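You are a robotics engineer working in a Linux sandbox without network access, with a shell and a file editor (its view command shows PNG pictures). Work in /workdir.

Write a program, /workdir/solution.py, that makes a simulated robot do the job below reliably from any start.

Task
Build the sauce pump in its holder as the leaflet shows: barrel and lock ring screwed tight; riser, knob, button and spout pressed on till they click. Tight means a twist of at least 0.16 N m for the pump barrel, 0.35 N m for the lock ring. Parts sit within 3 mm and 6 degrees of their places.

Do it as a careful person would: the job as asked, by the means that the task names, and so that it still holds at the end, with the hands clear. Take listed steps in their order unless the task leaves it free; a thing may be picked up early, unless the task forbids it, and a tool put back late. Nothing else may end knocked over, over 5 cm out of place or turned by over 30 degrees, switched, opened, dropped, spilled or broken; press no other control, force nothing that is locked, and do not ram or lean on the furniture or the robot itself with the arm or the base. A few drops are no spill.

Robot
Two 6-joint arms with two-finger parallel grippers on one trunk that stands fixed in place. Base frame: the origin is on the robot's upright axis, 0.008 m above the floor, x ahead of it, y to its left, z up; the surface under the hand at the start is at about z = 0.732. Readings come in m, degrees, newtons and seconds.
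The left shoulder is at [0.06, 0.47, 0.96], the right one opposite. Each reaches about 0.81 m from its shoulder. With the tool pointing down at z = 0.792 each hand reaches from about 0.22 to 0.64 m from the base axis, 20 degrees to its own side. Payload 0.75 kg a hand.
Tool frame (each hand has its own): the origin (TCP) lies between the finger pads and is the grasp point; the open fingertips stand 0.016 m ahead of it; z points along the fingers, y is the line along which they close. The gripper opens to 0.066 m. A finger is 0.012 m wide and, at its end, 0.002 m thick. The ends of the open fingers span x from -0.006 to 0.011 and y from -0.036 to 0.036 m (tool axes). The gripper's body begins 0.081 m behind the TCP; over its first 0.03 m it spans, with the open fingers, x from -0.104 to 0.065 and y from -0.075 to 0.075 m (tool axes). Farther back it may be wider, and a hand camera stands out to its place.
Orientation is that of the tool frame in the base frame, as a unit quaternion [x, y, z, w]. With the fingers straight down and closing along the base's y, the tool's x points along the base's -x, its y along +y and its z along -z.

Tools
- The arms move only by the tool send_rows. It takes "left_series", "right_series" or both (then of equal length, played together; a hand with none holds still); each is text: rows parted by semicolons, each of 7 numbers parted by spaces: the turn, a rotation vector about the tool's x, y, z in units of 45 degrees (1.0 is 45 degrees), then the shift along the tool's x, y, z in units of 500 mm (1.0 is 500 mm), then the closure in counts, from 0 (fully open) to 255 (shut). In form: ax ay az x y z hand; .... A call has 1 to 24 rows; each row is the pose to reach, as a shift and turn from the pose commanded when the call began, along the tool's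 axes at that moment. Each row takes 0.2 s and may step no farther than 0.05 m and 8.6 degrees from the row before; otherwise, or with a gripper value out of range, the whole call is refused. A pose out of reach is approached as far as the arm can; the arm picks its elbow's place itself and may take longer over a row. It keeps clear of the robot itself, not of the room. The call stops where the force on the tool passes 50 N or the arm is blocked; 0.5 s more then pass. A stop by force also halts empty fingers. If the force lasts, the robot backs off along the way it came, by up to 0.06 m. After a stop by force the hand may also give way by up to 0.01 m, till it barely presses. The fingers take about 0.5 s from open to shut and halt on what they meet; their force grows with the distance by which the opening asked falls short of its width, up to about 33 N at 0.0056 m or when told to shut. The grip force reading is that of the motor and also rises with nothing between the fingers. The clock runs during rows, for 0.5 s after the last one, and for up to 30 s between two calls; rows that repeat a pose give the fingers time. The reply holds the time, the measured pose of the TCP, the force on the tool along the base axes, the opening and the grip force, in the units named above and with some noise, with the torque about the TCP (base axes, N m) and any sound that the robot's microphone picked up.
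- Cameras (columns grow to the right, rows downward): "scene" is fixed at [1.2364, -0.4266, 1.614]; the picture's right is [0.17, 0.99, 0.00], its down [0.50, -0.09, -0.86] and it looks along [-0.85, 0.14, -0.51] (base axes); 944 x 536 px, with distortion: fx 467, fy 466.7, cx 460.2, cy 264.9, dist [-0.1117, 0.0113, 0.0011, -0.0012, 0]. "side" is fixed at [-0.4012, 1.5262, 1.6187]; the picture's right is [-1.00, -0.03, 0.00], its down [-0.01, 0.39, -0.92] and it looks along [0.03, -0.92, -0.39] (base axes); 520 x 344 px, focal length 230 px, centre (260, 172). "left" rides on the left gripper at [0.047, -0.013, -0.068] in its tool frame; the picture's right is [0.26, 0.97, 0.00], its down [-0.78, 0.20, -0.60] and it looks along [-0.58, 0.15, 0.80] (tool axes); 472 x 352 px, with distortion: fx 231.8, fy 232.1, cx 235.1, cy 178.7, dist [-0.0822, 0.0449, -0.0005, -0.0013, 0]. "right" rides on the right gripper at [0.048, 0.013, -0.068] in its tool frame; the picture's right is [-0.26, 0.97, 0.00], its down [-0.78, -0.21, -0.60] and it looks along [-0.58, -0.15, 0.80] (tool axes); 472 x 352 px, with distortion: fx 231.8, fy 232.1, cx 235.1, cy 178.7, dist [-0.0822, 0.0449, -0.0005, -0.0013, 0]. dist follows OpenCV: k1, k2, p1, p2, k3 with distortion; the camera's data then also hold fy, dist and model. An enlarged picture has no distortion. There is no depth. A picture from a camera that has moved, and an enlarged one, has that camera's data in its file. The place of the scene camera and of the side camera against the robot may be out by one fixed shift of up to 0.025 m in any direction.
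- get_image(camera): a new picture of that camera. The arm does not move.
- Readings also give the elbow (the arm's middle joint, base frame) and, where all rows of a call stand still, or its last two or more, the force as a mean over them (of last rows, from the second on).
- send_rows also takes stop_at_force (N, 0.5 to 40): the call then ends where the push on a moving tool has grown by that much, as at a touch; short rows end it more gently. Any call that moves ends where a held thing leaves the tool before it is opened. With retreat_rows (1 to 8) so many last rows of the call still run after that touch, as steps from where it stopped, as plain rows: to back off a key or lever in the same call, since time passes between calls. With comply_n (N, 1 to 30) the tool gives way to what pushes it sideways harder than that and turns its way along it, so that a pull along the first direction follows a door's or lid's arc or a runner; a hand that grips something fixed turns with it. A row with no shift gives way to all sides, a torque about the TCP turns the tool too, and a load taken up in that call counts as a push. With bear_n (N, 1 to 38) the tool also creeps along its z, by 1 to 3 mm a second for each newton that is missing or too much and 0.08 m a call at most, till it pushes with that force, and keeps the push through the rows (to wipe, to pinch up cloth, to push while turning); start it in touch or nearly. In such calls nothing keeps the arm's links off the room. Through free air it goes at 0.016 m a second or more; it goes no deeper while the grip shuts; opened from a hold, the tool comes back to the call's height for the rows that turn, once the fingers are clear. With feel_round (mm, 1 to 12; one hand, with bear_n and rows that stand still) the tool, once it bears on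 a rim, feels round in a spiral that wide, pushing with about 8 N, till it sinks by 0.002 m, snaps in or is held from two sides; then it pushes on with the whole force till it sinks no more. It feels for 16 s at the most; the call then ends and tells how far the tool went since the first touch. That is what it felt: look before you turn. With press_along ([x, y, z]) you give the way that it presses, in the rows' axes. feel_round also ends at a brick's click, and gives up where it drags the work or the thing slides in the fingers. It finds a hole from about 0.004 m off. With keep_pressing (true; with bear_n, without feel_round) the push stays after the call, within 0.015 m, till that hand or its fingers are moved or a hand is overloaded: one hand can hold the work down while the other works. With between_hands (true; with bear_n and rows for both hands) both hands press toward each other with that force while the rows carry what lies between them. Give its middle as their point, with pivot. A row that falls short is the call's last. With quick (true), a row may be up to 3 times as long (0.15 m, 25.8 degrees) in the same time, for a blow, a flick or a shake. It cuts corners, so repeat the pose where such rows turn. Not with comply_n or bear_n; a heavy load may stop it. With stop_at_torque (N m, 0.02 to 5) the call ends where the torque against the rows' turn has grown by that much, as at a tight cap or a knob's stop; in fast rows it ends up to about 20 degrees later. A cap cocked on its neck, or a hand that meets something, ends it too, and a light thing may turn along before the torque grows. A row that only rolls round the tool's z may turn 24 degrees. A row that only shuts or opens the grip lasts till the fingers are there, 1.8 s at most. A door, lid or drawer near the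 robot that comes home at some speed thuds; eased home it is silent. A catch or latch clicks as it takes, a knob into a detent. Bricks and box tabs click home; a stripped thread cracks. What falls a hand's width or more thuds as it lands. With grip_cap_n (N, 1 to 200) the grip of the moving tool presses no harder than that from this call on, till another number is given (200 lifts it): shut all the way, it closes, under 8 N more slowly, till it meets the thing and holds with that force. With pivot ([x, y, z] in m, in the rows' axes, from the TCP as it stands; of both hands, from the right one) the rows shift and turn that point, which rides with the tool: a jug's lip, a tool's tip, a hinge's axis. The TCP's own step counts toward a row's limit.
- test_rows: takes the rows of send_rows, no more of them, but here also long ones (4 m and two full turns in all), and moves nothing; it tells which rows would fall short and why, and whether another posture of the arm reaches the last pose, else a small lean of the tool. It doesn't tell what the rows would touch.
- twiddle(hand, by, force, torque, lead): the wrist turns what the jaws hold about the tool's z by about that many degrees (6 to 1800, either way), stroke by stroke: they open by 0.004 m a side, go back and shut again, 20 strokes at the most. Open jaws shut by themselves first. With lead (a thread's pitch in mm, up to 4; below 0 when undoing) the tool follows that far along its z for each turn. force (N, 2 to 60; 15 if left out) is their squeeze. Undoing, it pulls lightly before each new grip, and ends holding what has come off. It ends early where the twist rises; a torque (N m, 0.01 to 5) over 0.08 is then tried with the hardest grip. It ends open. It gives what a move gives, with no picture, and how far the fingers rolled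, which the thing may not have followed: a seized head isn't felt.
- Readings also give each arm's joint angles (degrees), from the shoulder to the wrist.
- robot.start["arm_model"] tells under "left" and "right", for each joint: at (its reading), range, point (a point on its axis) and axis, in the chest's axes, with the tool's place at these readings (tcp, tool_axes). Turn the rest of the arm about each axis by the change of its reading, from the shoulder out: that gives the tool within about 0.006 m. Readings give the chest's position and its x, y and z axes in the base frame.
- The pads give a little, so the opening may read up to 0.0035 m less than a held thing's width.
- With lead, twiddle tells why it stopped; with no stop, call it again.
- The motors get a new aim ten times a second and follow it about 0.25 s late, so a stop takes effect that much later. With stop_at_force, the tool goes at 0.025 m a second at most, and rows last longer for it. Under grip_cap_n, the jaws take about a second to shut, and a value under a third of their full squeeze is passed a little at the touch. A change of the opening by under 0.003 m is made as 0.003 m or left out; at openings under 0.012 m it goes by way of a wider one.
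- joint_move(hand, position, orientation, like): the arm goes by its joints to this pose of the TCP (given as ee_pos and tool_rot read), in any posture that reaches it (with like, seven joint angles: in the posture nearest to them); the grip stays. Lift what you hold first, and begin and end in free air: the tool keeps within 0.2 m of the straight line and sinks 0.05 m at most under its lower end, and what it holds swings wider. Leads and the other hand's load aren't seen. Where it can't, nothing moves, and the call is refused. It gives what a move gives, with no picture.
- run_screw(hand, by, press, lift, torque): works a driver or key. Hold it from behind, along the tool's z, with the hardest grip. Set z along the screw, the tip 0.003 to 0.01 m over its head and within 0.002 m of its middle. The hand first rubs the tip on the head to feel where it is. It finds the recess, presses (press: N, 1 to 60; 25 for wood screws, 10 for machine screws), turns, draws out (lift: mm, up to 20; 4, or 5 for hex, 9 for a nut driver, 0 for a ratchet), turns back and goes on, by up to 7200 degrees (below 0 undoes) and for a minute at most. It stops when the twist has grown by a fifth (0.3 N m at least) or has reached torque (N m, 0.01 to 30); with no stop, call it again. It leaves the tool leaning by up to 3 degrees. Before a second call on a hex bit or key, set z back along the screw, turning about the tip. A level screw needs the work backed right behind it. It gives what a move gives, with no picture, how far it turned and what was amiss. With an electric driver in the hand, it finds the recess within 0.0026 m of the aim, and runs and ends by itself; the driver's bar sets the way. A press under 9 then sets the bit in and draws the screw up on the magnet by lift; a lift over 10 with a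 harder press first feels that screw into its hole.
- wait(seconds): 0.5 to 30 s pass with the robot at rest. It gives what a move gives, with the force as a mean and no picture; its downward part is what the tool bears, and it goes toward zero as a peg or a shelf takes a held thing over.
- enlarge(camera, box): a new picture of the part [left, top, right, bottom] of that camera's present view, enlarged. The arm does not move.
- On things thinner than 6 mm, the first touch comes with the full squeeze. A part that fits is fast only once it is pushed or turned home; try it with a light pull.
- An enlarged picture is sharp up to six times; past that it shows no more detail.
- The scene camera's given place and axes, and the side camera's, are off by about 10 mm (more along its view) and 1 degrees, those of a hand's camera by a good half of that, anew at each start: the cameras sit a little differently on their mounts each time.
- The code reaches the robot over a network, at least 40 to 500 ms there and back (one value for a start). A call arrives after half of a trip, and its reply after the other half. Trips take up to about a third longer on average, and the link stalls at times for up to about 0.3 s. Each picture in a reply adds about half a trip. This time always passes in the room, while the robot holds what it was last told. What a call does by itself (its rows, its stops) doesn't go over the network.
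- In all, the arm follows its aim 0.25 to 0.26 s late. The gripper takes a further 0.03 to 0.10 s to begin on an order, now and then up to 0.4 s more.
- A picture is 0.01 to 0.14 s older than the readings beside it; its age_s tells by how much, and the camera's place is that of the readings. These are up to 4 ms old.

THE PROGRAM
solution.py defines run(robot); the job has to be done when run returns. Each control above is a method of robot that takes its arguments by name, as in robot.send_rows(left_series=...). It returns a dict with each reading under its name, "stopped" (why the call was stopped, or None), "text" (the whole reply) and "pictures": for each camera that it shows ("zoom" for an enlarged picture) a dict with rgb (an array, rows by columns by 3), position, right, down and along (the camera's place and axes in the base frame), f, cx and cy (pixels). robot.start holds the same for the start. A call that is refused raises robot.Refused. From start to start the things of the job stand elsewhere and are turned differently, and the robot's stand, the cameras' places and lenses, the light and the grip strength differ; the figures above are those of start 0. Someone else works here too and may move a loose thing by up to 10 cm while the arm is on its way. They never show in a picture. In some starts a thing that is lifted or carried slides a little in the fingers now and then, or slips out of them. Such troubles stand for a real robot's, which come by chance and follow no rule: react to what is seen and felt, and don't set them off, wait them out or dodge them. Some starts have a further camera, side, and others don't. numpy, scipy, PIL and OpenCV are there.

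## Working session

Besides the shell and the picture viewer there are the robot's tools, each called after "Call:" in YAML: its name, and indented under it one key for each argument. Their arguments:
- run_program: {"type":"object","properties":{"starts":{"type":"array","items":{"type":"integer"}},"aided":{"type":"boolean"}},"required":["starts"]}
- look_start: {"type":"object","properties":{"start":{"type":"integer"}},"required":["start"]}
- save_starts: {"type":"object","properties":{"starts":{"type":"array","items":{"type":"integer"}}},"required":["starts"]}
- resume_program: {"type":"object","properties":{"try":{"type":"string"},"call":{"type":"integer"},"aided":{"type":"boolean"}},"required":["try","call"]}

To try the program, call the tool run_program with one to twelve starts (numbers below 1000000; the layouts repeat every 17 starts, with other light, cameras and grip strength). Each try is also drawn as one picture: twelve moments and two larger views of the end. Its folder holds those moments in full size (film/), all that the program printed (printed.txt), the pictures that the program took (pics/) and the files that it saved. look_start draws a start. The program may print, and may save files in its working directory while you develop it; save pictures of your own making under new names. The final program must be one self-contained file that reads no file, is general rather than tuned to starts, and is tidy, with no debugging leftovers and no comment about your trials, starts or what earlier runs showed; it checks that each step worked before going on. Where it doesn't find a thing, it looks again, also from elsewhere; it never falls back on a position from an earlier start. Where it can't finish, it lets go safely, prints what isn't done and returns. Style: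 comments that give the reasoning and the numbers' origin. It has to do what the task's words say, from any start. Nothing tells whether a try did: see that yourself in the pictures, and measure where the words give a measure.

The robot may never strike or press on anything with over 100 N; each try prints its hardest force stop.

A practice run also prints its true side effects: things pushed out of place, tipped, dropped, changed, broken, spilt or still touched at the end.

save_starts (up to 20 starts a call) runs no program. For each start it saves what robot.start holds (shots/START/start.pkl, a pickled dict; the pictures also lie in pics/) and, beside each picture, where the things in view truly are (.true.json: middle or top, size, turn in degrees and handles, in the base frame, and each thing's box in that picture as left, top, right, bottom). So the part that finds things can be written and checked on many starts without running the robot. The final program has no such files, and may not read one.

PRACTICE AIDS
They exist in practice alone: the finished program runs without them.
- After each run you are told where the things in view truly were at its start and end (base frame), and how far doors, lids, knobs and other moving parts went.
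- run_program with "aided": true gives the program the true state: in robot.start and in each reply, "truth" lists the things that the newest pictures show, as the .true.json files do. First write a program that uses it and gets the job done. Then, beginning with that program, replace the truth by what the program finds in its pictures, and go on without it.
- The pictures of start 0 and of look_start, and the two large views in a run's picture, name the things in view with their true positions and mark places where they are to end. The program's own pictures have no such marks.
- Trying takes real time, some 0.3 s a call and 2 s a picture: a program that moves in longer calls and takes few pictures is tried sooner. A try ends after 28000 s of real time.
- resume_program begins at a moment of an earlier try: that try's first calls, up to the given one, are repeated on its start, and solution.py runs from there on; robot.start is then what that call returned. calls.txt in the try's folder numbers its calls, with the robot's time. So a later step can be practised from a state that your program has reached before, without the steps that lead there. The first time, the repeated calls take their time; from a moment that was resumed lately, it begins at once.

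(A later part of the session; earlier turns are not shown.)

```bash
cd /workdir && cat src/b_arm.py
```

```text
# ---------------------------------------------------------------- arms

# Link lengths and joint ranges as in robot.start["arm_model"], whose third joint is a dummy.
JOINTS = [0, 1, 3, 4, 5, 6]
UPPER_ARM = np.array([0.06, 0.0, 0.30])
FOREARM, HAND = 0.30, 0.1997
# The ranges are narrowed to stay clear of the stretched elbow and the straight wrist.
LOWEST = np.radians([-120, -70, 24, -110, 10, -173])
HIGHEST = np.radians([120, 69.7, 165, 110, 122, 173])
FULL_GAP = 0.066
STIFFNESS = np.array([150, 290, 370, 80, 135, 18])  # N m a radian, measured against the fixed holder
EASE = (0.5, 0.33, 0.22, 0.16, 0.12, 0.09, 0.06, 0.03, 0)
HEAVY = 1.3  # kg m: from this moment on the shoulder's motor lifts only slowly, and from about 1.45 not at all


def levers(q):
    """How far out from the shoulder the elbow, the wrist and the TCP are."""
    _, shoulder, elbow, forearm, wrist, _ = np.moveaxis(q, -1, 0)
    out, up = np.sin(shoulder + elbow), np.cos(shoulder + elbow)
    return np.cumsum([UPPER_ARM[0] * np.cos(shoulder) + UPPER_ARM[2] * np.sin(shoulder), FOREARM * out,
                      HAND * (np.cos(wrist) * out + np.sin(wrist) * np.cos(forearm) * up)], axis=0)


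def burden(q, load):
    """The moment on the shoulder, with the arm's own mass lumped at these three points."""
    return np.tensordot([0.8, 1.0, 0.45 + load], levers(q), 1)


def dragged(run):
    """The signed share of its drag that each joint has built up in turning so far one way. A bending elbow takes longest."""
    return np.clip(run / np.radians([0.15, 0.15, 1.5 if run[2] < 0 else 0.3, 0.15, 0.15, 0.15]), -1, 1)


class Arm:
    """One arm. Poses and joints given to it are true ones: its calibration turns them into the motors' terms."""

    def __init__(self, robot, name):
        self.robot, self.name = robot, name
        self.side = 1 if name == "left" else -1
        self.shoulder = np.array([0.06, 0.47 * self.side, 0.96])
        self.gain, self.offset = np.ones(6), np.zeros(6)
        self.closure = self.snaps = self.load = 0
        self.read(robot.start)
        self.aim, self.doubt, self.stickiness = self.motors.copy(), np.full(6, 8.0), np.ones(6)
        self.given_mount = inverse(self.forward(self.motors)) @ given_place(robot.start["pictures"][name])
        self.mount = self.given_mount
        self.lens = robot.start["pictures"][name]

    def chain(self, q):
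        """The tool's pose, and a point on each joint's axis and its direction. The left arm mirrors the right."""
        s = -self.side
        r = rot([0, 0, s * q[0]])
        axes = [s * UP, r[:, 1], r[:, 1]]
        r = r @ rot([0, q[1], 0])
        elbow = self.shoulder + r @ UPPER_ARM
        r = r @ rot([0, q[2] - np.pi / 2, 0])
        wrist = elbow + FOREARM * r[:, 0]
        axes.append(s * r[:, 0])
        r = r @ rot([s * q[3], 0, 0])
        axes.append(r[:, 1])
        r = r @ rot([0, q[4], 0])
        axes.append(s * r[:, 0])
        r = r @ rot([s * q[5], 0, 0])
        tool = pose(np.column_stack([-r[:, 2], r[:, 1], r[:, 0]]), wrist + HAND * r[:, 0])
        return tool, np.array([self.shoulder, self.shoulder, elbow, wrist, wrist, wrist]), np.array(axes)

    def forward(self, q):
        return self.chain(q)[0]

    def solve(self, tools):
        """Joints (elbow up, wrist bent down) for one pose or a stack of them, and whether the arm can take them."""
        tools = np.asarray(tools)
        reach = tools[..., :3, 3] - HAND * tools[..., :3, 2] - self.shoulder
        heading = np.arctan2(reach[..., 1], reach[..., 0])
        out, span = np.hypot(reach[..., 0], reach[..., 1]), np.linalg.norm(reach, axis=-1)
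        upper, crank = length(UPPER_ARM), np.arctan2(UPPER_ARM[0], UPPER_ARM[2])
        bend = np.arccos(np.clip((span ** 2 - upper ** 2 - FOREARM ** 2) / (2 * upper * FOREARM), -1, 1))
        rise = np.arctan2(FOREARM * np.sin(bend), upper + FOREARM * np.cos(bend))
        q1, q2 = np.arctan2(out, reach[..., 2]) - rise - crank, bend + crank
        pitch = q1 + q2 - np.pi / 2
        along = np.stack([np.cos(heading) * np.cos(pitch), np.sin(heading) * np.cos(pitch), -np.sin(pitch)], -1)
        across = np.stack([-np.sin(heading), np.cos(heading), 0 * heading], -1)
        normal = np.cross(along, across)
        x, y, z = (tools[..., :3, k] for k in range(3))
        q3 = np.arctan2((z * across).sum(-1), -(z * normal).sum(-1))
        q4 = np.arccos(np.clip((z * along).sum(-1), -1, 1))
        q5 = np.arctan2((y * along).sum(-1), -(x * along).sum(-1))
        s = -self.side
        q = np.stack([s * heading, q1, q2, s * q3, q4, s * q5], -1)
        return q, self.clear_of_body(tools) & (self.overshoot(q) < 0)

    def clear_of_body(self, tools):
        """The robot keeps the hands this far from the platform that it stands on, and from the shoulder's post."""
        x, y, z = np.moveaxis(tools[..., :3, :3] @ HAND_CORNERS.T + tools[..., :3, 3:], -2, 0)
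        return (((x > 0.21) | (z > 0.845)) & (np.hypot(x - self.shoulder[0], y - self.shoulder[1]) > 0.1)).all(-1)

    def overshoot(self, q):
        """How far a posture lies beyond the joints' ranges."""
        return np.maximum(self.actual(LOWEST) - q, q - self.actual(HIGHEST)).max(-1)

    def reaches(self, tools):
        return bool(np.all(self.solve(tools)[1]))

    def postures(self, tools):
        """Joints for poses that were planned to be in range, and may since have shifted a little."""
        q = self.solve(tools)[0]
        if np.any(self.overshoot(q) > np.radians(5)):
            raise Trouble("the arm does not reach there")
        return q

    def inward(self, point):
        return unit((self.shoulder - point) * [1, 1, 0])

    def actual(self, motors):
        return motors * self.gain + self.offset

    def as_read(self, q):
        return (np.asarray(q) - self.offset) / self.gain

    @property
    def q(self):
        return self.actual(self.motors)

    @property
    def tool(self):
        return self.forward(self.q)

    def read(self, reply):
        """Take in a reply. The joints read to 0.1 degrees only, so the TCP's place (0.1 mm) sharpens them."""
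        self.reply = reply
        coarse = np.radians(np.array(reply[self.name + "_joint angles"])[JOINTS])
        tool, points, axes = self.chain(coarse)
        lever = np.cross(axes, tool[:3, 3] - points).T
        miss = np.array(reply[self.name + "_ee_pos"]) - tool[:3, 3]
        self.motors = coarse + lever.T @ np.linalg.solve(lever @ lever.T + 0.02 * np.eye(3), miss)
        self.gap = reply[self.name + "_finger_gap"]
        self.force = np.array(reply[self.name + "_ft_force"])
        self.moment = np.array(reply[self.name + "_moment"])
        self.snaps += any(sound in str(reply.get("heard")) for sound in ("snap", "click"))

    def friction(self, q):
        """How far each joint sags beyond its aim, and how far friction makes it drag behind.

        Measured on both arms. The shoulder's figures grow with the wrist's distance and with the load.
        """
        reach = levers(q) @ [0, 1, 1.05 * self.load]
        return (np.radians([0, 2.4 * reach + 0.13, 0.4 + 0.55 * self.load, 0, 0, 0]),
                np.radians([0.16, 1.2 * reach + 0.52, 0.35, 0.17, 0.2, 0.2]) * self.stickiness)

    def steps(self, start, end):
        """Aims from start to end, halved until each is within what a row may step."""
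        shift, turn = distance(self.forward(start), self.forward(end))
        if shift < 0.048 and turn < 8.3:
            return [end]
        return self.steps(start, (start + end) / 2) + self.steps((start + end) / 2, end)

    def send(self, aims):
        """Play aims as rows."""
        rows = [row for start, end in zip([self.aim, *aims], aims) for row in self.steps(start, end)]
        for first in range(0, len(rows), 24):
            origin, text = inverse(self.forward(self.aim)), []
            for aim in rows[first:first + 24]:
                step = origin @ self.forward(aim)
                numbers = np.r_[np.degrees(rotvec(step[:3, :3])) / 45, step[:3, 3] / 0.5]
                text.append(" ".join(f"{n:.5f}" for n in numbers) + f" {self.closure}")
            self.aim = aim
            self.read(self.robot.send_rows(**{self.name + "_series": ";".join(text)}))
            if self.reply["stopped"]:
                self.aim, self.doubt = self.motors.copy(), np.full(6, 8.0)
                if "left the tool" in self.reply["stopped"]:
                    raise Lost("it slipped out of the fingers")
                raise Trouble("the arm met something")
            if "out of reach" in self.reply["text"]:
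                self.aim, self.doubt = self.motors - self.friction(self.motors)[0], np.full(6, 8.0)
                raise Trouble("the arm does not reach there")

    def lead(self, path):
        """Aims that take the joints through postures against their friction, and how far each last turns one way."""
        aims, last, run = [], self.motors, np.zeros(6)
        for q in self.as_read(path):
            sag, drag = self.friction(q)
            step = np.where(np.abs(q - last) > np.radians(0.03), q - last, 0)
            last, run = last + step, np.where(step * run < 0, 0, run) + step
            aims.append(q - sag + drag * dragged(run))
        return aims, run

    def paced(self, path):
        """The path in steps that the shoulder keeps up with; if it falls far behind, the robot stops as if blocked."""
        result = [self.q]
        for q in path:
            pace = np.radians(max(18 * (HEAVY - burden(q, self.load)), 0.35))
            result.extend(np.linspace(result[-1], q, int(max(result[-1][1] - q[1], 0) / pace) + 2)[1:])
        return result[1:]

    def follow(self, path, ease=False):
        """Go through postures in free air."""
        path = self.paced(path)
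        aims, run = self.lead(path)
        step = path[-1] - (path[-2] if len(path) > 1 else self.q)
        # Ending in tiny steps halves the scatter. After a fast end the wrist needs a little longer to arrive.
        tail = EASE if ease else [0] * int(min(1 + np.degrees(np.abs(step).max()) / 2, 3))
        self.send(aims[:-1] + [aims[-1] - share * step for share in tail])
        self.learn(dragged(run), np.abs(np.degrees(run)) > ([0.6, 0.04, 0.04, 0.6, 0.6, 0.6] if ease else 0.6))

    def bear(self, tools, force, point=(0, 0, 0)):
        """Go through poses in touch with the work, pushing a point of the tool down.

        Each joint is wound up by its own share of the load. Aiming lower instead would also push the work sideways.
        """
        path = self.postures(tools)
        aims = self.lead(path)[0]
        for aim, q in zip(aims, path):
            tool, joints, axes = self.chain(q)
            torques = -force * np.cross(axes, apply(tool, point) - joints)[:, 2]
            if force:
                sag, drag = self.friction(q)
                aim[1] = self.as_read(q)[1] - sag[1] + drag[1]
            aim += torques / STIFFNESS
        self.send(aims)

    def learn(self, ways, moved):
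        """Correct the aim and the friction: a joint that was just moved one way trails by exactly its drag."""
        sag, drag = self.friction(self.motors)
        lead = self.motors - sag - self.aim
        miss = np.where(moved, lead + ways * drag, lead - np.clip(lead, -drag, drag))
        gain = self.doubt / (self.doubt + 1)
        self.aim = self.aim + gain * miss
        self.stickiness = np.clip(self.stickiness * (1 - 0.15 * (1 - gain) * moved * ways * miss / drag), 0.5, 1.6)
        self.doubt = np.where(moved, self.doubt * (1 - gain) + 0.25, self.doubt)

    def line(self, start, goal, step=0.03):
        shift, turn = distance(start, goal)
        count = int(max(shift / step, turn / 7)) + 1
        return self.postures([between(start, goal, (k + 1) / count) for k in range(count)])

    def arc(self, start, goal, step=0.04):
        """Postures from start to goal with all joints turning evenly, which never leaves their ranges."""
        coarse = [self.forward(start + (goal - start) * k / 8) for k in range(9)]
        shift, turn = np.max([distance(a, b) for a, b in zip(coarse, coarse[1:])], axis=0) * 8
        count = int(max(shift / step, turn / 7.5)) + 1
        return np.array([start + (goal - start) * (k + 1) / count for k in range(count)])

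    def move(self, goal, step=0.03):
        self.follow(self.line(self.tool, goal, step))

    def settle(self, goal, way, tolerance, point=(0, 0, 0), tries=5):
        """Come to a pose along a way, and come again while a point of the tool misses by more than tolerance.

        Each move lands about a millimetre off by chance, and a small correction would not overcome the friction.
        """
        path = self.line(self.tool, goal, 5 * MM)
        for _ in range(tries):
            self.follow(path, True)
            miss = apply(self.tool, point) - apply(goal, point)
            log("  settle", miss / MM)
            if length(miss - 0.5 * (miss @ way) * way) < tolerance:
                return
            if length(miss) > 8 * MM and self.force[2] > 12:
                break
            path, tolerance = self.solve([shifted(goal, -back * MM * way) for back in (12, 12, 7, 3, 0)])[0], 1.15 * tolerance
        if length(miss) > 8 * MM:
            raise Trouble("the hand does not get there")

    def want_gap(self, gap):
        self.closure = int(round(255 * (1 - np.clip(gap / FULL_GAP, 0, 1))))

    def set_gap(self, gap):
        self.want_gap(gap)
        self.send([self.aim])

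    def picture(self):
        return View(self.robot.get_image(camera=self.name)["pictures"][self.name], self)

    def close_up(self, points, margin=1.15):
        """An enlarged picture that just holds these points, or a plain one if they are spread widely."""
        plain = View(self.lens, self, self.motors)
        pixels, size = plain.project(points), np.array(plain.rgb.shape[1::-1])
        low, high = np.clip(pixels.min(0), 0, size), np.clip(pixels.max(0), 0, size)
        half = size / 2 * max(margin * np.max((high - low) / size), 1 / 6)
        if half[0] > 0.42 * size[0]:
            return self.picture()
        middle = np.clip((low + high) / 2, half, size - half)
        box = [int(round(n)) for n in np.r_[middle - half, middle + half]]
        return View(self.robot.enlarge(camera=self.name, box=box)["pictures"]["zoom"], self)
```

```bash
cd /workdir && for r in 046_start72 046_start63 046_start69 046_start61; do echo == $r; awk '/STEP 10 /{p=1} /STEP 12 /{p=0} p' runs/$r/log.txt | grep -v "settle\| gap \|checkp" | cut -c1-700 | head -24; done
```

```text
== 046_start72
[834] STEP 10 portion ring
[834] plan portion ring 3.3
[834] hold right lean 29 [ 0.3  -0.21  0.75] pick [  35.   36.  106.   25.   60. -149.]
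[839]  hover 0.76 [1.38 0.46 0.37] [-0.08 -0.67  0.  ]
[843]  in hand 0.72 [0.22 0.47 0.26] [-0.27 -0.79  0.16] 0.0227
[843] plan portion ring 1.7
[843] hold right lean 29 [0.48 0.03 0.89] goal [ 48.  47.  52.   8.  52. -18.]
[845]  in hand 0.71 [-0.18 -0.   -0.15] [-0.21  1.04  0.1 ] 0.0227
[847]  mouth 0.5 [-1.71  1.36  1.03]
[859]  path (1.4 0.4 36.4 F2) (-0.1 -1.4 29.9 F-2) (0.6 0.9 27.7 F2) (0.8 0.6 24.1 F2) (0.8 -0.1 20.1 F0) (1.3 0.4 15.3 F5) (1.3 0.5 15.3 F4) (0.7 -0.1 15.3 F2) (0.5 -0.1 15.1 F5)
[877]  path (1.1 0.3 15.2 F4) (2.4 1.6 15.3 F9) (1.9 2.4 14.9 F8) (0.6 1.1 15.2 F4) (2.1 1.5 15.1 F7) (1.5 0.8 15.0 F2) (2.7 1.5 14.7 F11) (1.3 2.9 14.4 F10) (0.6 1.1 14.5 F3) (1.7 2.3 14.6 F10) (0.2 2.3 14.4 F6) (0.6 -0.1 14.4 F3) (0.9 2.4 14.3 F8) (-0.2 1.2 14.4 F5) (1.0 -0.1 14.2 F5) (-0.7 1.4 14.6 F3) (0.0 0.6 14.5 F3) (1.4 2.0 14.1 F7)
[877]  path 
[878] TROUBLE it does not go in [([0.484, 0.03, 0.926], -61.0, 1, [0.921, 0.931]), ([0.502, -0.382, 0.737], -108.0, 0, [0.733, 0.742])] 
[878] plan portion ring 1.9
[878] hold right lean 30 [0.48 0.03 0.89] goal [51. 46. 55. -3. 49.  5.]
[880]  in hand 0.58 [ 0.06 -0.   -0.  ] [-0.07 -0.22  0.04] 0.0227
[882]  mouth 0.25 [-5.1  -4.34 -1.39]
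[884]  mouth 0.1 [ 4.15 -2.36 -4.12]
[886]  mouth 0.1 [-3.2  -2.   -4.19]
[886] TROUBLE the lock ring does not show where it should [([0.46, 0.005, 0.936], -76.0, 3, [0.93, 0.941]), ([0.502, -0.382, 0.737], -108.0, 0, [0.733, 0.742])] 
[886] plan portion ring 1.9
[886] hold right lean 30 [0.48 0.03 0.89] goal [51. 46. 55. -3. 49.  5.]
[888]  in hand 0.72 [ 0.3  -0.01 -0.08] [ 0.03 -1.15  0.  ] 0.0227
[890]  mouth 0.48 [-0.23  0.18 -0.18]
== 046_start63
[826] STEP 10 portion ring
[826] plan portion ring 3.0
[826] hold right lean 28 [ 0.46 -0.45  0.76] pick [ 14.  40.  96. -25.  64. -39.]
[830]  hover 0.71 [ 0.46 -1.06 -0.51] [ 0.28 -0.69  0.  ]
[834]  in hand 0.78 [-0.44  0.78 -0.06] [0.2  0.88 0.12] 0.0226
[834] plan portion ring 2.1
[834] hold right lean 29 [ 0.5 -0.   0.9] goal [ 43.  46.  53.  14.  55. 149.]
[837]  in hand 0.74 [ 0.03  0.04 -0.09] [-0.07  0.14 -0.04] 0.0226
[839]  mouth 0.54 [ 0.38  0.97 -0.42]
[860]  path (-0.8 -0.3 35.8 F2) (0.2 0.2 33.5 F3) (0.6 0.6 32.9 F2) (0.4 0.6 31.0 F2) (-0.5 0.3 28.1 F2) (-0.8 0.4 22.7 F2) (-0.3 0.3 17.2 F1) (-0.5 0.9 15.1 F3) (-0.2 0.8 15.4 F1) (-1.1 -0.2 11.1 F2) (0.4 1.1 10.1 F1) (-0.7 0.2 7.0 F2) (-0.6 0.1 4.2 F2) (-0.5 -0.1 1.1 F-0) (-0.1 0.2 -0.5 F3) (0.2 0.5 -0.4 F2) (0.5 0.6 -0.6 F6)
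[860]  release [([0.267, -0.233, 0.745], -4.0, 0, [0.741, 0.75]), ([0.501, 0.007, 0.887], 50.0, 1, [0.883, 0.892])]
[864]  after 0.78 [-1.13 -0.26  0.22] [ 0.17  0.36 -0.  ] [([0.267, -0.233, 0.745], -4.0, 0, [0.741, 0.75]), ([0.502, 0.008, 0.887], 51.0, 0, [0.883, 0.892])]
[864] STEP 11 portion ring
[864] plan portion ring 3.3
[864] hold right lean 30 [ 0.28 -0.24  0.76] pick [ 32.  31. 118.  32.  53.  34.]
[866]  hover 0.77 [-0.34 -0.65 -0.71] [ 0.01 -0.17 -0.  ]
[870]  in hand 0.78 [-0.02  0.88  0.18] [0.06 0.32 0.04] 0.0226
[870] plan portion ring 1.8
[870] hold right lean 30 [0.5  0.   0.91] goal [ 43.  46.  52.  14.  55. 149.]
[872]  in hand 0.69 [-0.18 -0.02  0.25] [0.22 0.16 0.13] 0.0226
[874]  mouth 0.52 [ 0.1   0.27 -0.07]
[892]  path (0.0 1.2 28.4 F2) (0.8 0.2 27.4 F-0) (0.7 0.5 27.7 F-1) (-0.3 -0.4 22.5 F0) (0.1 0.2 17.9 F-2) (-0.8 0.3 13.9 F-1) (-0.9 0.1 10.7 F2) (-0.5 0.4 10.3 F3) (-1.2 -0.4 4.3 F2) (-0.5 0.6 -0.6 F3) (0.8 1.3 -0.6 F6) (-0.2 0.8 -0.6 F3) (0.4 1.1 -0.7 F10)
[892]  release [([0.501, 0.008, 0.896], -89.0, 0, [0.892, 0.901]), ([0.501, 0.008, 0.887], 50.0, 0, [0.883, 0.892])]
[896]  after 0.7 [-0.51 -0.31  0.42] [ 0.96 -1.53  0.  ] [([0.501, 0.008, 0.896], -89.0, 0, [0.892, 0.901]), ([0.501, 0.008, 0.887], 50.0, 0, [0.883, 0.892])]
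== 046_start69
[922] STEP 10 portion ring
[922] plan portion ring 2.8
[922] hold left lean 25 [ 0.35 -0.04  0.77] pick [ 64.  48.  76. -22.  36.  46.]
[925]  hover 0.78 [ 0.52  0.31 -0.2 ] [-0.17 -0.34 -0.  ]
[929]  in hand 0.74 [-0.72  0.82  0.62] [-0.11 -0.18  0.05] 0.0224
[929] plan portion ring 1.6
[929] hold left lean 25 [0.49 0.01 0.91] goal [ 46.  44.  54.   7.  58. -16.]
[931]  in hand 0.74 [-0.02  0.02  0.25] [ 0.02 -0.4  -0.01] 0.0224
[933]  mouth 0.52 [ 0.05  0.76 -0.63]
[955]  path (0.3 -0.1 36.6 F0) (0.4 -0.0 32.5 F2) (-0.3 1.0 29.3 F-0) (0.7 0.0 26.7 F3) (0.5 0.2 22.3 F0) (0.3 -0.2 19.8 F2) (1.1 0.3 17.0 F1) (0.2 -0.9 14.1 F2) (0.3 -0.7 12.4 F2) (0.6 -0.5 11.5 F2) (-0.3 0.3 6.8 F-0) (0.5 -0.2 4.7 F2) (0.3 0.2 1.6 F2) (0.8 -0.4 0.1 F5) (1.1 -0.7 0.2 F4) (0.8 -0.5 -0.3 F3) (1.1 -0.9 -0.3 F10)
[955]  release [([0.316, -0.367, 0.751], 12.0, 0, [0.746, 0.755]), ([0.488, 0.005, 0.893], -40.0, 0, [0.888, 0.897])]
[959]  after 0.79 [ 0.49 -0.05 -0.07] [-0.07 -0.06 -0.  ] [([0.316, -0.367, 0.751], 12.0, 0, [0.746, 0.755]), ([0.489, 0.005, 0.893], -40.0, 0, [0.888, 0.897])]
[959] STEP 11 portion ring
[959] plan portion ring 2.7
[959] hold right lean 23 [ 0.32 -0.37  0.77] pick [   5.   18.  138.   43.   34. -133.]
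[963]  hover 0.75 [0.34 0.76 0.1 ] [ 0.   -1.38  0.  ]
[967]  in hand 0.74 [0.22 0.96 0.37] [-0.12 -1.57  0.07] 0.0227
[967] plan portion ring 1.5
[967] hold right lean 24 [ 0.49 -0.    0.92] goal [47. 46. 49.  1. 62. -5.]
[969]  in hand 0.75 [-0.01  0.02  0.06] [ 0.1   0.07 -0.04] 0.0227
[971]  mouth 0.43 [-1.7   1.6   0.26]
[983]  path (0.1 0.2 27.2 F1) (0.0 0.1 21.1 F2) (-0.3 -0.1 14.5 F2) (-0.3 0.1 7.9 F2) (0.8 0.5 6.2 F0) (0.5 0.5 3.1 F2) (-0.1 -0.5 -0.7 F-1) (0.9 0.8 -0.7 F8) (1.1 1.0 -0.7 F8)
[983]  release [([0.489, 0.005, 0.902], -37.0, 0, [0.897, 0.906]), ([0.489, 0.004, 0.893], -38.0, 0, [0.888, 0.897])]
[987]  after 0.79 [0.61 1.57 0.26] [-0.05 -0.28  0.  ] [([0.49, 0.006, 0.902], -37.0, 0, [0.897, 0.906]), ([0.49, 0.005, 0.893], -39.0, 0, [0.888, 0.897])]
== 046_start61
[712] STEP 10 portion ring
[712] plan portion ring 1.2
[712] hold right lean 6 [ 0.33 -0.59  0.75] pick [-26.  23. 129.   2.  34.   7.]
[716]  hover 0.79 [ 1.04  1.17 -0.74] [-0.13 -0.07  0.  ]
[720]  in hand 0.75 [-0.19  0.06  0.16] [-0.35 -0.47 -0.03] 0.0226
[720] plan portion ring 0.9
[720] hold right lean 5 [ 0.46 -0.15  0.89] goal [ 41.  37.  66.  -4.  81. -44.]
[721] TROUBLE it slipped out of the fingers [([0.479, -0.451, 0.739], -96.0, 0, [0.735, 0.744])] heard: thud
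[736] found [ 0.48 -0.45  0.74] [([0.479, -0.451, 0.739], -96.0, 0, [0.735, 0.744])]
[736] plan portion ring 1.0
[736] hold right lean 2 [ 0.47 -0.45  0.75] pick [  3.  34. 104.  -2.  43. 149.]
[739]  hover 0.8 [-0.8  -0.48 -0.34] [ 0.08 -0.74  0.  ]
[744]  in hand 0.76 [-0.15  0.08 -0.38] [ 0.12  0.45 -0.  ] 0.0226
[744] plan portion ring 1.5
[744] hold right lean 0 [ 0.45 -0.15  0.89] goal [ 39.  34.  72.  -0.  74. 128.]
[746]  in hand 0.73 [-0.02  0.02  0.  ] [ 0.22  0.01 -0.  ] 0.0226
[748]  mouth 0.52 [ 0.99 -0.55  0.36]
[760]  path (-0.8 0.9 35.9 F3) (-0.5 -0.1 33.8 F2) (-0.9 0.4 29.3 F2) (0.2 0.3 27.8 F2) (-0.4 0.0 21.6 F0) (-0.4 0.6 18.5 F2) (0.2 0.9 15.2 F3) (1.2 1.4 15.2 F14) (0.5 1.0 15.0 F6)
[778]  path (1.7 1.7 14.6 F14) (0.8 0.7 14.6 F6) (0.9 1.2 14.5 F8) (0.4 0.9 14.5 F4) (0.7 1.2 14.5 F7) (1.0 1.6 14.0 F12) (0.7 1.6 14.4 F7) (0.9 2.3 14.0 F8) (0.4 1.0 13.9 F4) (0.5 1.2 14.2 F5) (0.5 2.0 14.0 F7) (0.2 1.2 13.8 F6) (1.4 1.9 13.9 F11) (-0.6 1.0 13.9 F4) (0.5 1.4 13.8 F9) (1.0 2.1 14.0 F8) (-0.7 0.7 13.7 F4) (-0.2 -0.0 14.0 F4)
[778]  path 
[779] TROUBLE it does not go in [([0.459, -0.149, 0.928], -41.0, 1, [0.923, 0.932])] 
[779] plan portion ring 1.5
[779] hold right lean 0 [ 0.45 -0.15  0.89] goal [  39.   34.   71.    0.   75. -111.]
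[782]  in hand 0.69 [-0.11 -0.11  0.01] [-0.49  0.45  0.  ] 0.0224
```

```bash
cd /workdir && grep -c . runs/046_start61/calls.txt; sed -n '758,762p' runs/046_start61/calls.txt | cut -c1-100; cat dev/replay.py; cat dev/exp_all.py; for r in 046_start72 046_start77; do echo == $r; awk '/STEP 4 /{p=1} /STEP 5 /{p=0} p' runs/$r/log.txt | grep -v "settle\| gap \|checkp\|plan " | cut -c1-520 | head -30; done
```

```text
866
758 1588.3 s send_rows
759 1590.1 s send_rows
760 1591.9 s send_rows
761 1595.0 s send_rows
762 1598.2 s send_rows
"""dev/replay.py RUN call call ...: replays the run's own program on its log, saves the bench before the call after each as at<call>.pkl"""
import sys,time,re,os,builtins,pickle,cv2; sys.path.insert(0,'/workdir/dev')
import rec
class Done(BaseException): pass
class Fake(rec.Rec):
    class Refused(Exception): pass
    def __init__(s,p,first,last,hook):
        s.f=open(p+'/log.pkl','rb'); s.calls=-1; s.last=last; s.hook=hook; s.latest=[]; s.now=0
        while s.calls<first: n,s.start=s.next(s.calls==first-1)
    def next(s,decode=True):
        n,k,r=pickle.load(s.f); s.calls+=1; s.latest=r.get('truth') or s.latest
        for pic in (r.get('pictures') or {}).values() if decode else (): pic['rgb']=cv2.imdecode(pic['rgb'],cv2.IMREAD_COLOR)
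        return n,r
    def __getattr__(s,name):
        def f(**kw):
            s.hook(s.calls)
            if s.calls>=s.last: raise Done
            n,r=s.next(); assert n==name,(s.calls,n,name); return r
        return f
def replay(run,calls,patch=None,first=None):
    p='/workdir/runs/'+run; G={'__name__':'old'}; exec(open(p+'/solution.py').read(),G); builtins.LOG=lambda *a:None
    cps=[(int(m[1]),m[2]) for m in re.finditer(r'\[(\d+)\] checkpoint (\w+)',open(p+'/log.txt').read()) if int(m[1])<=(min(calls) if first is None else first)]
    def hook(n):
        if n in calls and not patch:
            for t in b.things:
                for v in t.views: v.__dict__.pop('edges',None)
            rec.save_state(dict(b=b,truth=R.latest,calls=n),f'{p}/at{n}.pkl',G)
    R=G['REC']=Fake(p,cps[-1][0] if cps else 0,max(calls),hook)
    if patch: patch(G,R)
    try:
        if cps: b=rec.load_state(f'{p}/{cps[-1][1]}.pkl',G,R)['b']; k=0 if cps[-1][1]=='stock' else int(cps[-1][1][1:])+1
        else: b=G['Bench'](R); G['take_stock'](b); k=0
        if not hasattr(b,'pump'): b.pump=G['Pump'](b)
        for s in G['STEPS'][k:]: G['carry_out'](b,b.pump,s)
    except Done: pass
    except Exception as e: print(run,'replay ended',R.calls,repr(e))
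if __name__=='__main__': replay(sys.argv[1],[int(a) for a in sys.argv[2:]])
exec(open('/workdir/dev/faults.py').read(),globals())
import traceback
RESUME=None
def run(robot):
    t0=time.process_time(); b=begin(robot,RESUME and RESUME[0]); k=RESUME[1] if RESUME else -1; b.__dict__.setdefault('origin',None)
    arm_faults()
    try:
        if not RESUME: take_stock(b); checkpoint(b,'stock')
        if not hasattr(b,'pump'): b.pump=Pump(b)
        for k in range(max(k,0),len(STEPS)):
            log('STEP',k,STEPS[k].kind.name); carry_out(b,b.pump,STEPS[k]); checkpoint(b,f's{k}')
        k='all'; withdraw(b)
    except Exception as e:
        log(traceback.format_exc()); print('STOP',k,repr(e))
        try: withdraw(b)
        except Exception as e: log(traceback.format_exc())
    log('END',k,'cpu',round(time.process_time()-t0),'sim',REC.now)
== 046_start72
[346] STEP 4 riser pipe
[346] hold left lean 25 [0.42 0.24 0.84] pick [ 44.  28.  97. -27.  64. 118.]
[349]  hover 0.49 [-1.18 -0.25 -0.19] [ 0.46 -0.12  0.  ]
[353]  in hand 0.51 [-0.78  0.01 -0.03] [-0.4   0.16  0.19] 0.0163
[353] hold left lean 25 [ 0.49 -0.03  0.87] goal [51. 53. 45. -4. 57. 11.]
[356]  in hand 0.58 [-0.09  0.07  0.07] [ 0.02  0.11 -0.01] 0.0163
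[358]  mouth 0.51 [ 0.13 -0.73 -0.93]
[365]  path (1.9 -2.4 12.8 F7) (0.6 -1.7 12.8 F3) (0.7 -1.5 12.8 F3) (1.1 -2.1 12.7 F10)
[383]  path (1.6 -2.3 12.8 F9) (1.8 1.6 13.1 F4) (1.6 0.4 12.9 F3) (2.3 -2.5 12.6 F11) (2.1 0.6 12.9 F4) (0.7 -1.0 12.9 F5) (2.9 -2.2 12.6 F11) (2.0 -0.1 12.9 F4) (1.6 -1.8 12.8 F8) (2.5 0.5 12.8 F7) (1.1 -0.6 12.8 F7) (2.4 -0.8 13.1 F8) (3.4 -1.6 13.0 F10) (0.8 -1.0 13.2 F4) (2.4 -0.6 13.2 F8) (-0.8 -0.6 13.2 F4) (3.0 -0.7 13.3 F10) (1.2 1.4 13.2 F4)
[383]  path 
[384] TROUBLE it does not go in [([0.48, -0.026, 0.845], -66.0, 13, [0.787, 0.902])] 
[384] hold left lean 25 [ 0.48 -0.03  0.87] goal [51. 53. 46. -4. 57.  9.]
[386]  in hand 0.49 [-2.46  0.09  0.82] [ 0.23 12.85 -0.22] 0.0162
[386] hold left lean 38 [ 0.48 -0.03  0.87] goal [ 44.  47.  62.  27.  40. -45.]
[386]  travel lack 0.07
[388]  in hand 0.52 [-0.27 -0.04  0.37] [-0.03  0.4   0.02] 0.0162
[390]  mouth 0.55 [-0.31  0.62  1.35]
[405]  path (0.2 -0.8 13.1 F1) (0.1 -0.6 10.3 F1) (0.1 -0.8 7.9 F2) (1.6 -2.0 7.3 F1) (0.4 -0.7 4.8 F2) (-0.2 -0.0 1.1 F0) (-0.0 -0.8 1.3 F4) (0.1 -0.9 1.3 F2) (0.9 -1.6 0.9 F5)
[410]  path (0.8 -1.5 0.8 F13) (0.5 -0.8 0.7 F14) (-0.0 -0.3 0.7 F18) (0.1 -0.5 0.6 F21) (-0.7 0.5 -0.1 F21)heard: snap
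[410]  release [([0.486, -0.033, 0.814], -96.0, 0, [0.76, 0.869])]
[414]  after 0.54 [ 0.94 -0.36  0.16] [ 0.45 -0.32 -0.  ] [([0.486, -0.033, 0.814], -96.0, 0, [0.76, 0.869])]
== 046_start77
[301] STEP 4 riser pipe
[301] hold right lean 0 [ 0.3  -0.16  0.84] pick [ 52.  19. 109.   0.  52.  -8.]
[303]  hover 0.5 [ 0.64 -0.47  0.08] [-0.02 -0.2   0.  ]
[309]  in hand 0.45 [ 0.15  0.5  -0.01] [-0.27 -0.08 -0.  ] 0.0166
[309] hold right lean 0 [ 0.46 -0.12  0.87] goal [41. 41. 64.  0. 75. 71.]
[311]  in hand 0.49 [-0.13 -0.08  0.15] [-0.01  0.06 -0.  ] 0.0166
[313]  mouth 0.55 [1.28 0.7  0.05]
[319]  path (-0.1 1.1 11.8 F1) (0.8 1.7 11.7 F7) (1.1 1.4 11.6 F4) (1.4 1.6 11.6 F8)
[337]  path (-0.6 -0.8 11.5 F5) (1.2 0.9 11.6 F11) (0.9 1.9 11.4 F13) (1.0 -1.6 11.9 F5) (1.5 1.2 11.4 F12) (-0.9 0.9 11.5 F6) (0.4 -0.5 11.6 F6) (0.1 0.7 11.7 F5) (2.1 -0.2 11.2 F11) (-0.8 2.5 11.6 F9) (1.6 0.6 11.7 F11) (-1.2 0.9 11.4 F6) (0.6 1.1 11.7 F6) (1.9 2.2 11.2 F13) (-0.0 1.2 11.0 F11) (-0.4 2.5 11.4 F9) (0.7 1.1 11.3 F5) (0.5 1.3 11.3 F13)
[337]  path 
[338] TROUBLE it does not go in [([0.455, -0.117, 0.843], -11.0, 5, [0.787, 0.899])] 
[338] hold right lean 0 [ 0.46 -0.12  0.87] goal [41. 41. 64.  0. 75. 72.]
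[340]  in hand 0.53 [-0.82  0.31 -0.28] [ 1.27  4.24 -0.02] 0.016
[340] hold right lean 4 [ 0.46 -0.12  0.87] goal [42. 39. 68. -4. 71. 75.]
[342]  in hand 0.5 [-0.12 -0.05  0.23] [-0.04  0.07  0.  ] 0.016
[344]  mouth 0.58 [ 0.89  0.84 -1.01]
[354]  path (-0.2 0.6 11.4 F2) (1.3 0.4 8.7 F2) (-0.3 0.2 5.3 F1) (0.9 -0.4 1.7 F6) (0.8 0.2 1.9 F6) (0.9 0.1 1.9 F4) (1.5 0.5 1.6 F14)
[360]  path (0.3 0.3 1.6 F9) (0.3 0.4 1.5 F14) (0.6 0.5 1.3 F25) (0.1 -0.2 1.4 F22) (0.8 0.5 1.1 F26) (0.0 -0.0 -0.2 F28)heard: snap
[360]  release [([0.461, -0.117, 0.813], -10.0, 0, [0.758, 0.867])]
[364]  after 0.59 [ 0.06 -0.98  1.34] [-0.17 -0.   -0.  ] [([0.461, -0.117, 0.813], -10.0, 0, [0.758, 0.867])]
```

```bash
cd /workdir && s(){ echo == $1; awk "/STEP $2 /{p=1} /STEP $(($2+1)) /{p=0} p" runs/$1/log.txt | grep -v "settle\| gap \|checkp\|plan " | cut -c1-${3:-420} | head -${4:-30}; }; s 046_start65 6; s 046_start69 13; s 046_start72 12
```

```text
== 046_start65
[526] STEP 6 piston
[526] hold left lean 5 [0.45 0.25 0.83] pick [28. 30. 92.  3. 62. 27.]
[528]  hover 0.58 [-0.02 -0.47 -0.42] [ 0.02 -0.34 -0.  ]
[532]  in hand 0.38 [-1.84  1.04 12.44] [0.58 0.71 0.05] 0.0048
[532] hold left lean 4 [0.48 0.14 0.91] goal [  39.   36.   64.   -2.   76. -141.]
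[535]  in hand 0.37 [-0.44 -0.23  0.88] [-0.15  0.57 -0.01] 0.0048
[537]  mouth 0.58 [-0.58  0.24 -0.07]
[549]  path (-0.2 0.3 56.7 F2) (-1.0 0.2 49.1 F2) (-0.6 0.2 42.5 F-1) (-0.8 0.4 36.0 F1) (-0.8 -0.3 29.2 F1) (-0.3 -0.5 23.1 F2) (-1.3 -0.2 15.2 F1) (0.1 -0.7 10.0 F11) (1.0 -1.2 10.0 F12) (0.5 -0.7 10.0 F8)
[567]  path (1.0 -1.3 10.0 F13) (0.6 -1.4 9.8 F8) (0.4 -1.2 10.1 F5) (-0.0 -1.8 9.7 F11) (1.8 -1.3 9.6 F13) (-0.7 -0.9 9.7 F4) (1.6 -3.0 9.5 F14) (0.2 -0.7 9.7 F7) (0.5 -3.1 9.5 F14) (1.3 -2.5 9.7 F9) (1.1 -1.8 9.6 F13) (1.2 -4.4 9.4 F14) (2.6 -2.5 9.3 F14) (-1.7 -1.6 9.4 F4) (-0.1 -2.2 9.7 F6) (1.2 -0.5 9.3 F13) (1.1 -3.5 9.5 F15) (1.1 -2.7 9.2 F12)
[567]  path 
[568] TROUBLE it does not go in [([0.482, 0.135, 0.931], 28.0, 1, [0.878, 0.984])] 
[568] hold left lean 4 [0.48 0.14 0.92] goal [  39.   37.   63.   -2.   77. -141.]
[570]  in hand 0.42 [-1.37  0.46  8.37] [0.38 0.95 0.03] 0.0048
[570] hold left lean 3 [0.48 0.14 0.92] goal [  39.   37.   61.   -1.   80. -142.]
[572]  in hand 0.58 [-0.37  0.2   1.06] [-0.04 -0.33 -0.01] 0.0048
[574]  mouth 0.54 [-0.26  0.06 -0.11]
[594]  path (-1.0 0.8 54.2 F1) (-0.2 -0.9 49.4 F2) (-0.2 0.0 44.8 F2) (-0.5 0.7 42.0 F2) (-0.1 0.1 38.3 F2) (0.4 -0.2 34.8 F2) (0.2 0.4 30.5 F2) (-0.1 -0.6 27.6 F2) (0.4 0.1 24.6 F2) (-1.5 0.5 18.3 F-2) (-0.0 -0.1 14.6 F1) (-0.1 -0.5 11.1 F2) (-0.3 -0.3 6.3 F3) (0.3 -0.9 2.4 F2) (1.0 -1.4 -0.3 F12) (1.4 -1.6 -0.3 F8) (0.7 -1.1 0.0 F4)
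[594]  release [([0.483, 0.136, 0.867], 28.0, 1, [0.814, 0.921])]
[598]  after 0.61 [ 0.24  0.35 -0.09] [-0.    0.04  0.  ] [([0.482, 0.135, 0.867], 28.0, 0, [0.814, 0.92])]
== 046_start69
[1042] STEP 13 colour button
[1042] hold right lean 29 [ 0.28 -0.19  0.77] pick [ 58.  38.  98. -12.  71. -19.]
[1044]  hover 0.81 [-1.   -0.76 -0.96] [ 0.07 -0.99  0.  ]
[1048]  in hand 0.79 [0.24 1.25 0.52] [ 0.05 -0.08  0.03] 0.0242
[1048] hold right lean 30 [ 0.49 -0.    0.95] goal [ 43.  42.  50.  18.  63. 142.]
[1051]  in hand 0.75 [ 0.23  0.   -0.36] [-0.63 -0.3  -0.36] 0.0242
[1053]  mouth 0.56 [-0.13 -1.99  0.31]
[1059]  path (-0.2 0.6 9.4 F1) (-0.4 -0.6 1.9 F1) (1.7 2.0 1.5 F8) (0.7 0.3 1.5 F4)
[1066]  path (0.6 0.4 1.3 F8) (-0.3 -0.4 0.9 F12) (0.3 -0.2 -0.2 F21) (-0.1 -0.8 -1.7 F22) (0.4 -1.1 -3.1 F27) (0.4 -1.2 -3.4 F33)
[1067] TROUBLE the arm met something [([0.489, 0.006, 0.978], 41.0, 1, [0.97, 0.986])] 
[1067] hold right lean 30 [0.48 0.   0.95] goal [  54.   43.   50.  -19.   64. -137.]
[1070]  in hand 0.77 [ 1.85 -0.15 -2.9 ] [0.37 1.07 0.2 ] 0.0242
[1070] hold right lean 29 [0.37 0.12 0.77] put [  66.   65.   44.  -20.   48. -138.]
[1072]  in hand 0.78 [ 0.16  0.05 -0.2 ] [ 0.38 -0.63  0.22] 0.0242
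[1081]  path (2.7 -1.9 22.0 F2) (1.5 -1.0 15.7 F1) (1.4 -0.7 13.2 F2) (1.1 -1.4 8.7 F2) (1.7 0.1 6.2 F1) (1.0 -1.3 1.8 F2) (1.3 -0.6 -1.0 F4) (1.8 0.1 -1.0 F5) (1.8 0.0 -1.0 F5)
[1084] hold left lean 25 [0.38 0.13 0.77] pick [ 37.  35. 101.  37.  40. -96.]
[1088]  hover 0.81 [3.28 0.51 0.68] [-0.13  0.07  0.  ]
[1092]  in hand 0.77 [-0.43  0.62  0.15] [ 0.04 -0.33 -0.02] 0.0244
[1092] hold left lean 25 [0.49 0.01 0.96] goal [47. 43. 48.  1. 65. -3.]
[1094]  in hand 0.72 [0.05 0.01 0.03] [ 0.09  0.   -0.04] 0.0244
[1096]  mouth 0.64 [ 0.29 -0.5  -0.29]
[1104]  path (-0.5 0.1 4.2 F0) (0.5 -0.6 1.7 F2) (1.0 -0.9 1.7 F6) (0.2 0.3 1.9 F0) (-0.3 -0.9 2.0 F7)
[1111]  path (-0.1 -0.9 1.8 F9) (-0.1 -0.5 1.7 F17) (-0.1 -0.5 1.7 F19) (-1.2 0.8 -2.1 F23) (-0.3 0.4 -2.8 F31) (-0.2 0.4 -2.9 F37) (0.2 0.3 -3.1 F45)
[1111]  release [([0.488, 0.005, 0.94], 53.0, 0, [0.932, 0.947])]
[1115]  after 0.78 [-0.35  0.58  1.99] [0.04 0.11 0.  ] [([0.488, 0.005, 0.94], 54.0, 0, [0.933, 0.948])]
[1117]  mouth 0.73 [0.04 0.31 2.14]
[1119]  press 0 [ 0.22 -0.74  4.93] [-0.02 -0.14  0.02] [ 8.1 -8.   1.7] 
[1120]  press 2 [ 0.34 -1.75  1.77] [-0.27 -0.23 -0.03] [ 1.4 -1.3  3.5] 
[1121]  press 4 [ 0.6  -1.88  1.04] [-0.38 -0.33 -0.03] [-1.2  1.5 10.4] 
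[1122]  press 8 [-0.13 -0.79  0.55] [-0.19 -0.16 -0.01] [ 5.1 -6.2 14.6] 
== 046_start72
[947] STEP 12 pump knob
[947] hold right lean 28 [ 0.32 -0.4   0.76] pick [ 36.  21. 140. -57.  35. 142.]
[949]  hover 0.69 [0.69 0.09 0.55] [-0.27 -1.92  0.  ]
[953]  in hand 0.66 [-0.03  0.58  0.1 ] [-0.22 -0.17  0.13] 0.0406
[953] hold right lean 30 [0.48 0.03 0.93] goal [50. 46. 49.  1. 56. -3.]
[954] TROUBLE it slipped out of the fingers [([0.435, -0.013, 0.866], 150.0, 161, [0.845, 0.886])] 
[963] examined pump knob [0.47 0.03 0.91] 0.11 0.5 0.11
[968] examined pump knob [0.48 0.04 0.92] 0.19 0.0 0.19
[995] examined pump knob [0.19 0.05 0.74] 0.04 4.1 0.04
[1001] examined pump knob [0.5  0.08 0.75] 0.11 4.6 0.06
[1005] examined pump knob [0.52 0.08 0.74] 0.14 3.9 0.12
[1009] examined pump knob [0.22 0.05 0.74] 0.07 7.3 0.03
[1015] examined pump knob [0.52 0.08 0.74] 0.17 3.1 0.17
[1019] examined pump knob [ 0.23 -0.05  0.75] 0.05 7.8 0.02
[1025] examined pump knob [0.51 0.08 0.76] 0.24 -1.8 0.24
[1029] examined pump knob [0.23 0.04 0.75] 0.07 1.1 0.07
[1043] examined pump knob [ 0.43 -0.01  0.85] 0.32 1.4 0.3
[1043] found [ 0.43 -0.01  0.85] [([0.435, -0.013, 0.866], 150.0, 161, [0.845, 0.886])]
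[1043] hold left lean 18 [ 0.43 -0.01  0.87] pick [  51.   45.   60.    7.   59. -152.]
[1045]  hover 0.33 [0.55 0.4  0.49] [-0.12  0.04 -0.  ]
[1049]  in hand 0.31 [-0.29  0.01 -0.13] [-0.2  -0.56 -0.1 ] 0.0408
[1049] hold left lean 26 [0.47 0.03 0.93] goal [  53.   41.   55.  -21.   68. -125.]
[1051]  in hand 0.3 [ 0.01 -0.07  0.03] [-0.23 -0.05 -0.11] 0.0406
[1053]  mouth 0.71 [ 1.78 -0.89 -0.94]
[1058]  path (0.4 0.4 5.1 F-2) (0.3 0.0 0.4 F0) (-0.7 -0.3 -4.2 F2)
[1059]  path (-0.9 1.0 -8.9 F4)
[1059]  release [([0.485, 0.034, 0.917], 172.0, 179, [0.905, 0.929])]
[1063]  after 0.62 [ 0.79  0.18 27.45] [122.13 131.31   0.  ] [([0.485, 0.032, 0.917], 172.0, 180, [0.906, 0.929])]
[1065]  after 0.62 [ 1.39 -0.28 27.26] [151.2   95.87   0.  ] [([0.485, 0.032, 0.917], 172.0, 180, [0.906, 0.929])]
[1068]  after 0.56 [-0.1   0.78 27.51] [-145.78 -104.12   -0.  ] [([0.485, 0.032, 0.917], 172.0, 180, [0.906, 0.929])]
```

```bash
cd /workdir && export OMP_NUM_THREADS=1 && : > tmp/faults.txt && time python3 dev/replay.py 046_start61 760 && ls runs/046_start61/*.pkl | tr '\n' ' '; cat dev/prelude.py; cat dev/build.py
```

```text
portion ring: it slipped out of the fingers
runs/046_start61/at760.pkl runs/046_start61/lite.pkl runs/046_start61/log.pkl runs/046_start61/s0.pkl runs/046_start61/s1.pkl runs/046_start61/s2.pkl runs/046_start61/s3.pkl runs/046_start61/s4.pkl runs/046_start61/s5.pkl runs/046_start61/s6.pkl runs/046_start61/s7.pkl runs/046_start61/s8.pkl runs/046_start61/s9.pkl runs/046_start61/stock.pkl 

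import sys,time,pickle,glob
sys.path.insert(0,'/workdir/dev')
import rec
from rec import Rec
np.set_printoptions(linewidth=200,suppress=True,precision=2)
def _log(*a):
    with open('log.txt','a') as f: print(f'[{REC.calls}]',*a,file=f)
builtins.LOG=_log
def begin(robot,state=None):
    global REC
    REC=Rec(robot)
    if state is None: return Bench(REC)
    S=rec.load_state(glob.glob('/workdir/runs/'+state)[0],globals(),REC); REC.calls=S['calls']; REC.truth=S['truth']
    for a in S['b'].arms:
        a.snaps=0; a.__dict__.setdefault('gain',np.ones(6))
        if not hasattr(a,'doubt'): a.doubt,a.stickiness=np.full(6,8.),np.ones(6)
    return S['b']
def checkpoint(b,name='state'):
    for t in b.things:
        t.views=t.views[-4:]
        for v in t.views: v.__dict__.pop('edges',None)
    rec.save_state(dict(b=b,truth=REC.truth,calls=REC.calls),name+'.pkl',globals()); log('checkpoint',name)
def true(name): return [(x['centre'],x['yaw'],x['tilt'],x['foot_top_z']) for x in REC.latest if name in x['name']]
def one(b,k,n=0): return [t for t in b.things if t.kind is k][n]
def fmt(P): return f'{P[:3,3]*1e3} {np.degrees(rotvec(P[:3,:3]))}'
def miss(a,T): return f'{(a.tool[:3,3]-T[:3,3])*1e3} {np.degrees(rotvec(a.tool[:3,:3]@T[:3,:3].T))}'
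def extra(a): return ' | '.join(l for l in a.reply['text'].split('\n') if not l.startswith(('left_','right_','chest','time_s','head','stops so')) and 'joints allow' not in l)
def show(b,a,name): 
    import cv2; cv2.imwrite(name+'.png',a.picture().rgb[...,::-1])
_tr=[]
def trace(b=None,P=None):
    if b is None:
        log(' path',' '.join(_tr)); _tr.clear(); return
    a=b.working; d=((a.tool@b.grip)[:3,3]-P[:3,3])*1e3
    _tr.append(f'({d[0]:.1f} {d[1]:.1f} {d[2]:.1f} F{a.force[2]:.0f}){extra(a)}')
"""python3 dev/build.py [main file]: concatenates src/*.py (and an experiment's main) into solution.py and dev/sol.py"""
import sys,glob
src=''.join(open(f).read() for f in sorted(glob.glob('/workdir/src/*.py')))
src+='\n\nimport builtins\ndef log(*a): getattr(builtins,"LOG",print)(*a)\n'
open('/workdir/dev/sol.py','w').write(src)
if len(sys.argv)>1:
    src+=open('/workdir/dev/prelude.py').read()+open(sys.argv[1]).read()
open('/workdir/solution.py','w').write(src)
real	0m6.519s
user	0m6.312s
sys	0m0.156s
```

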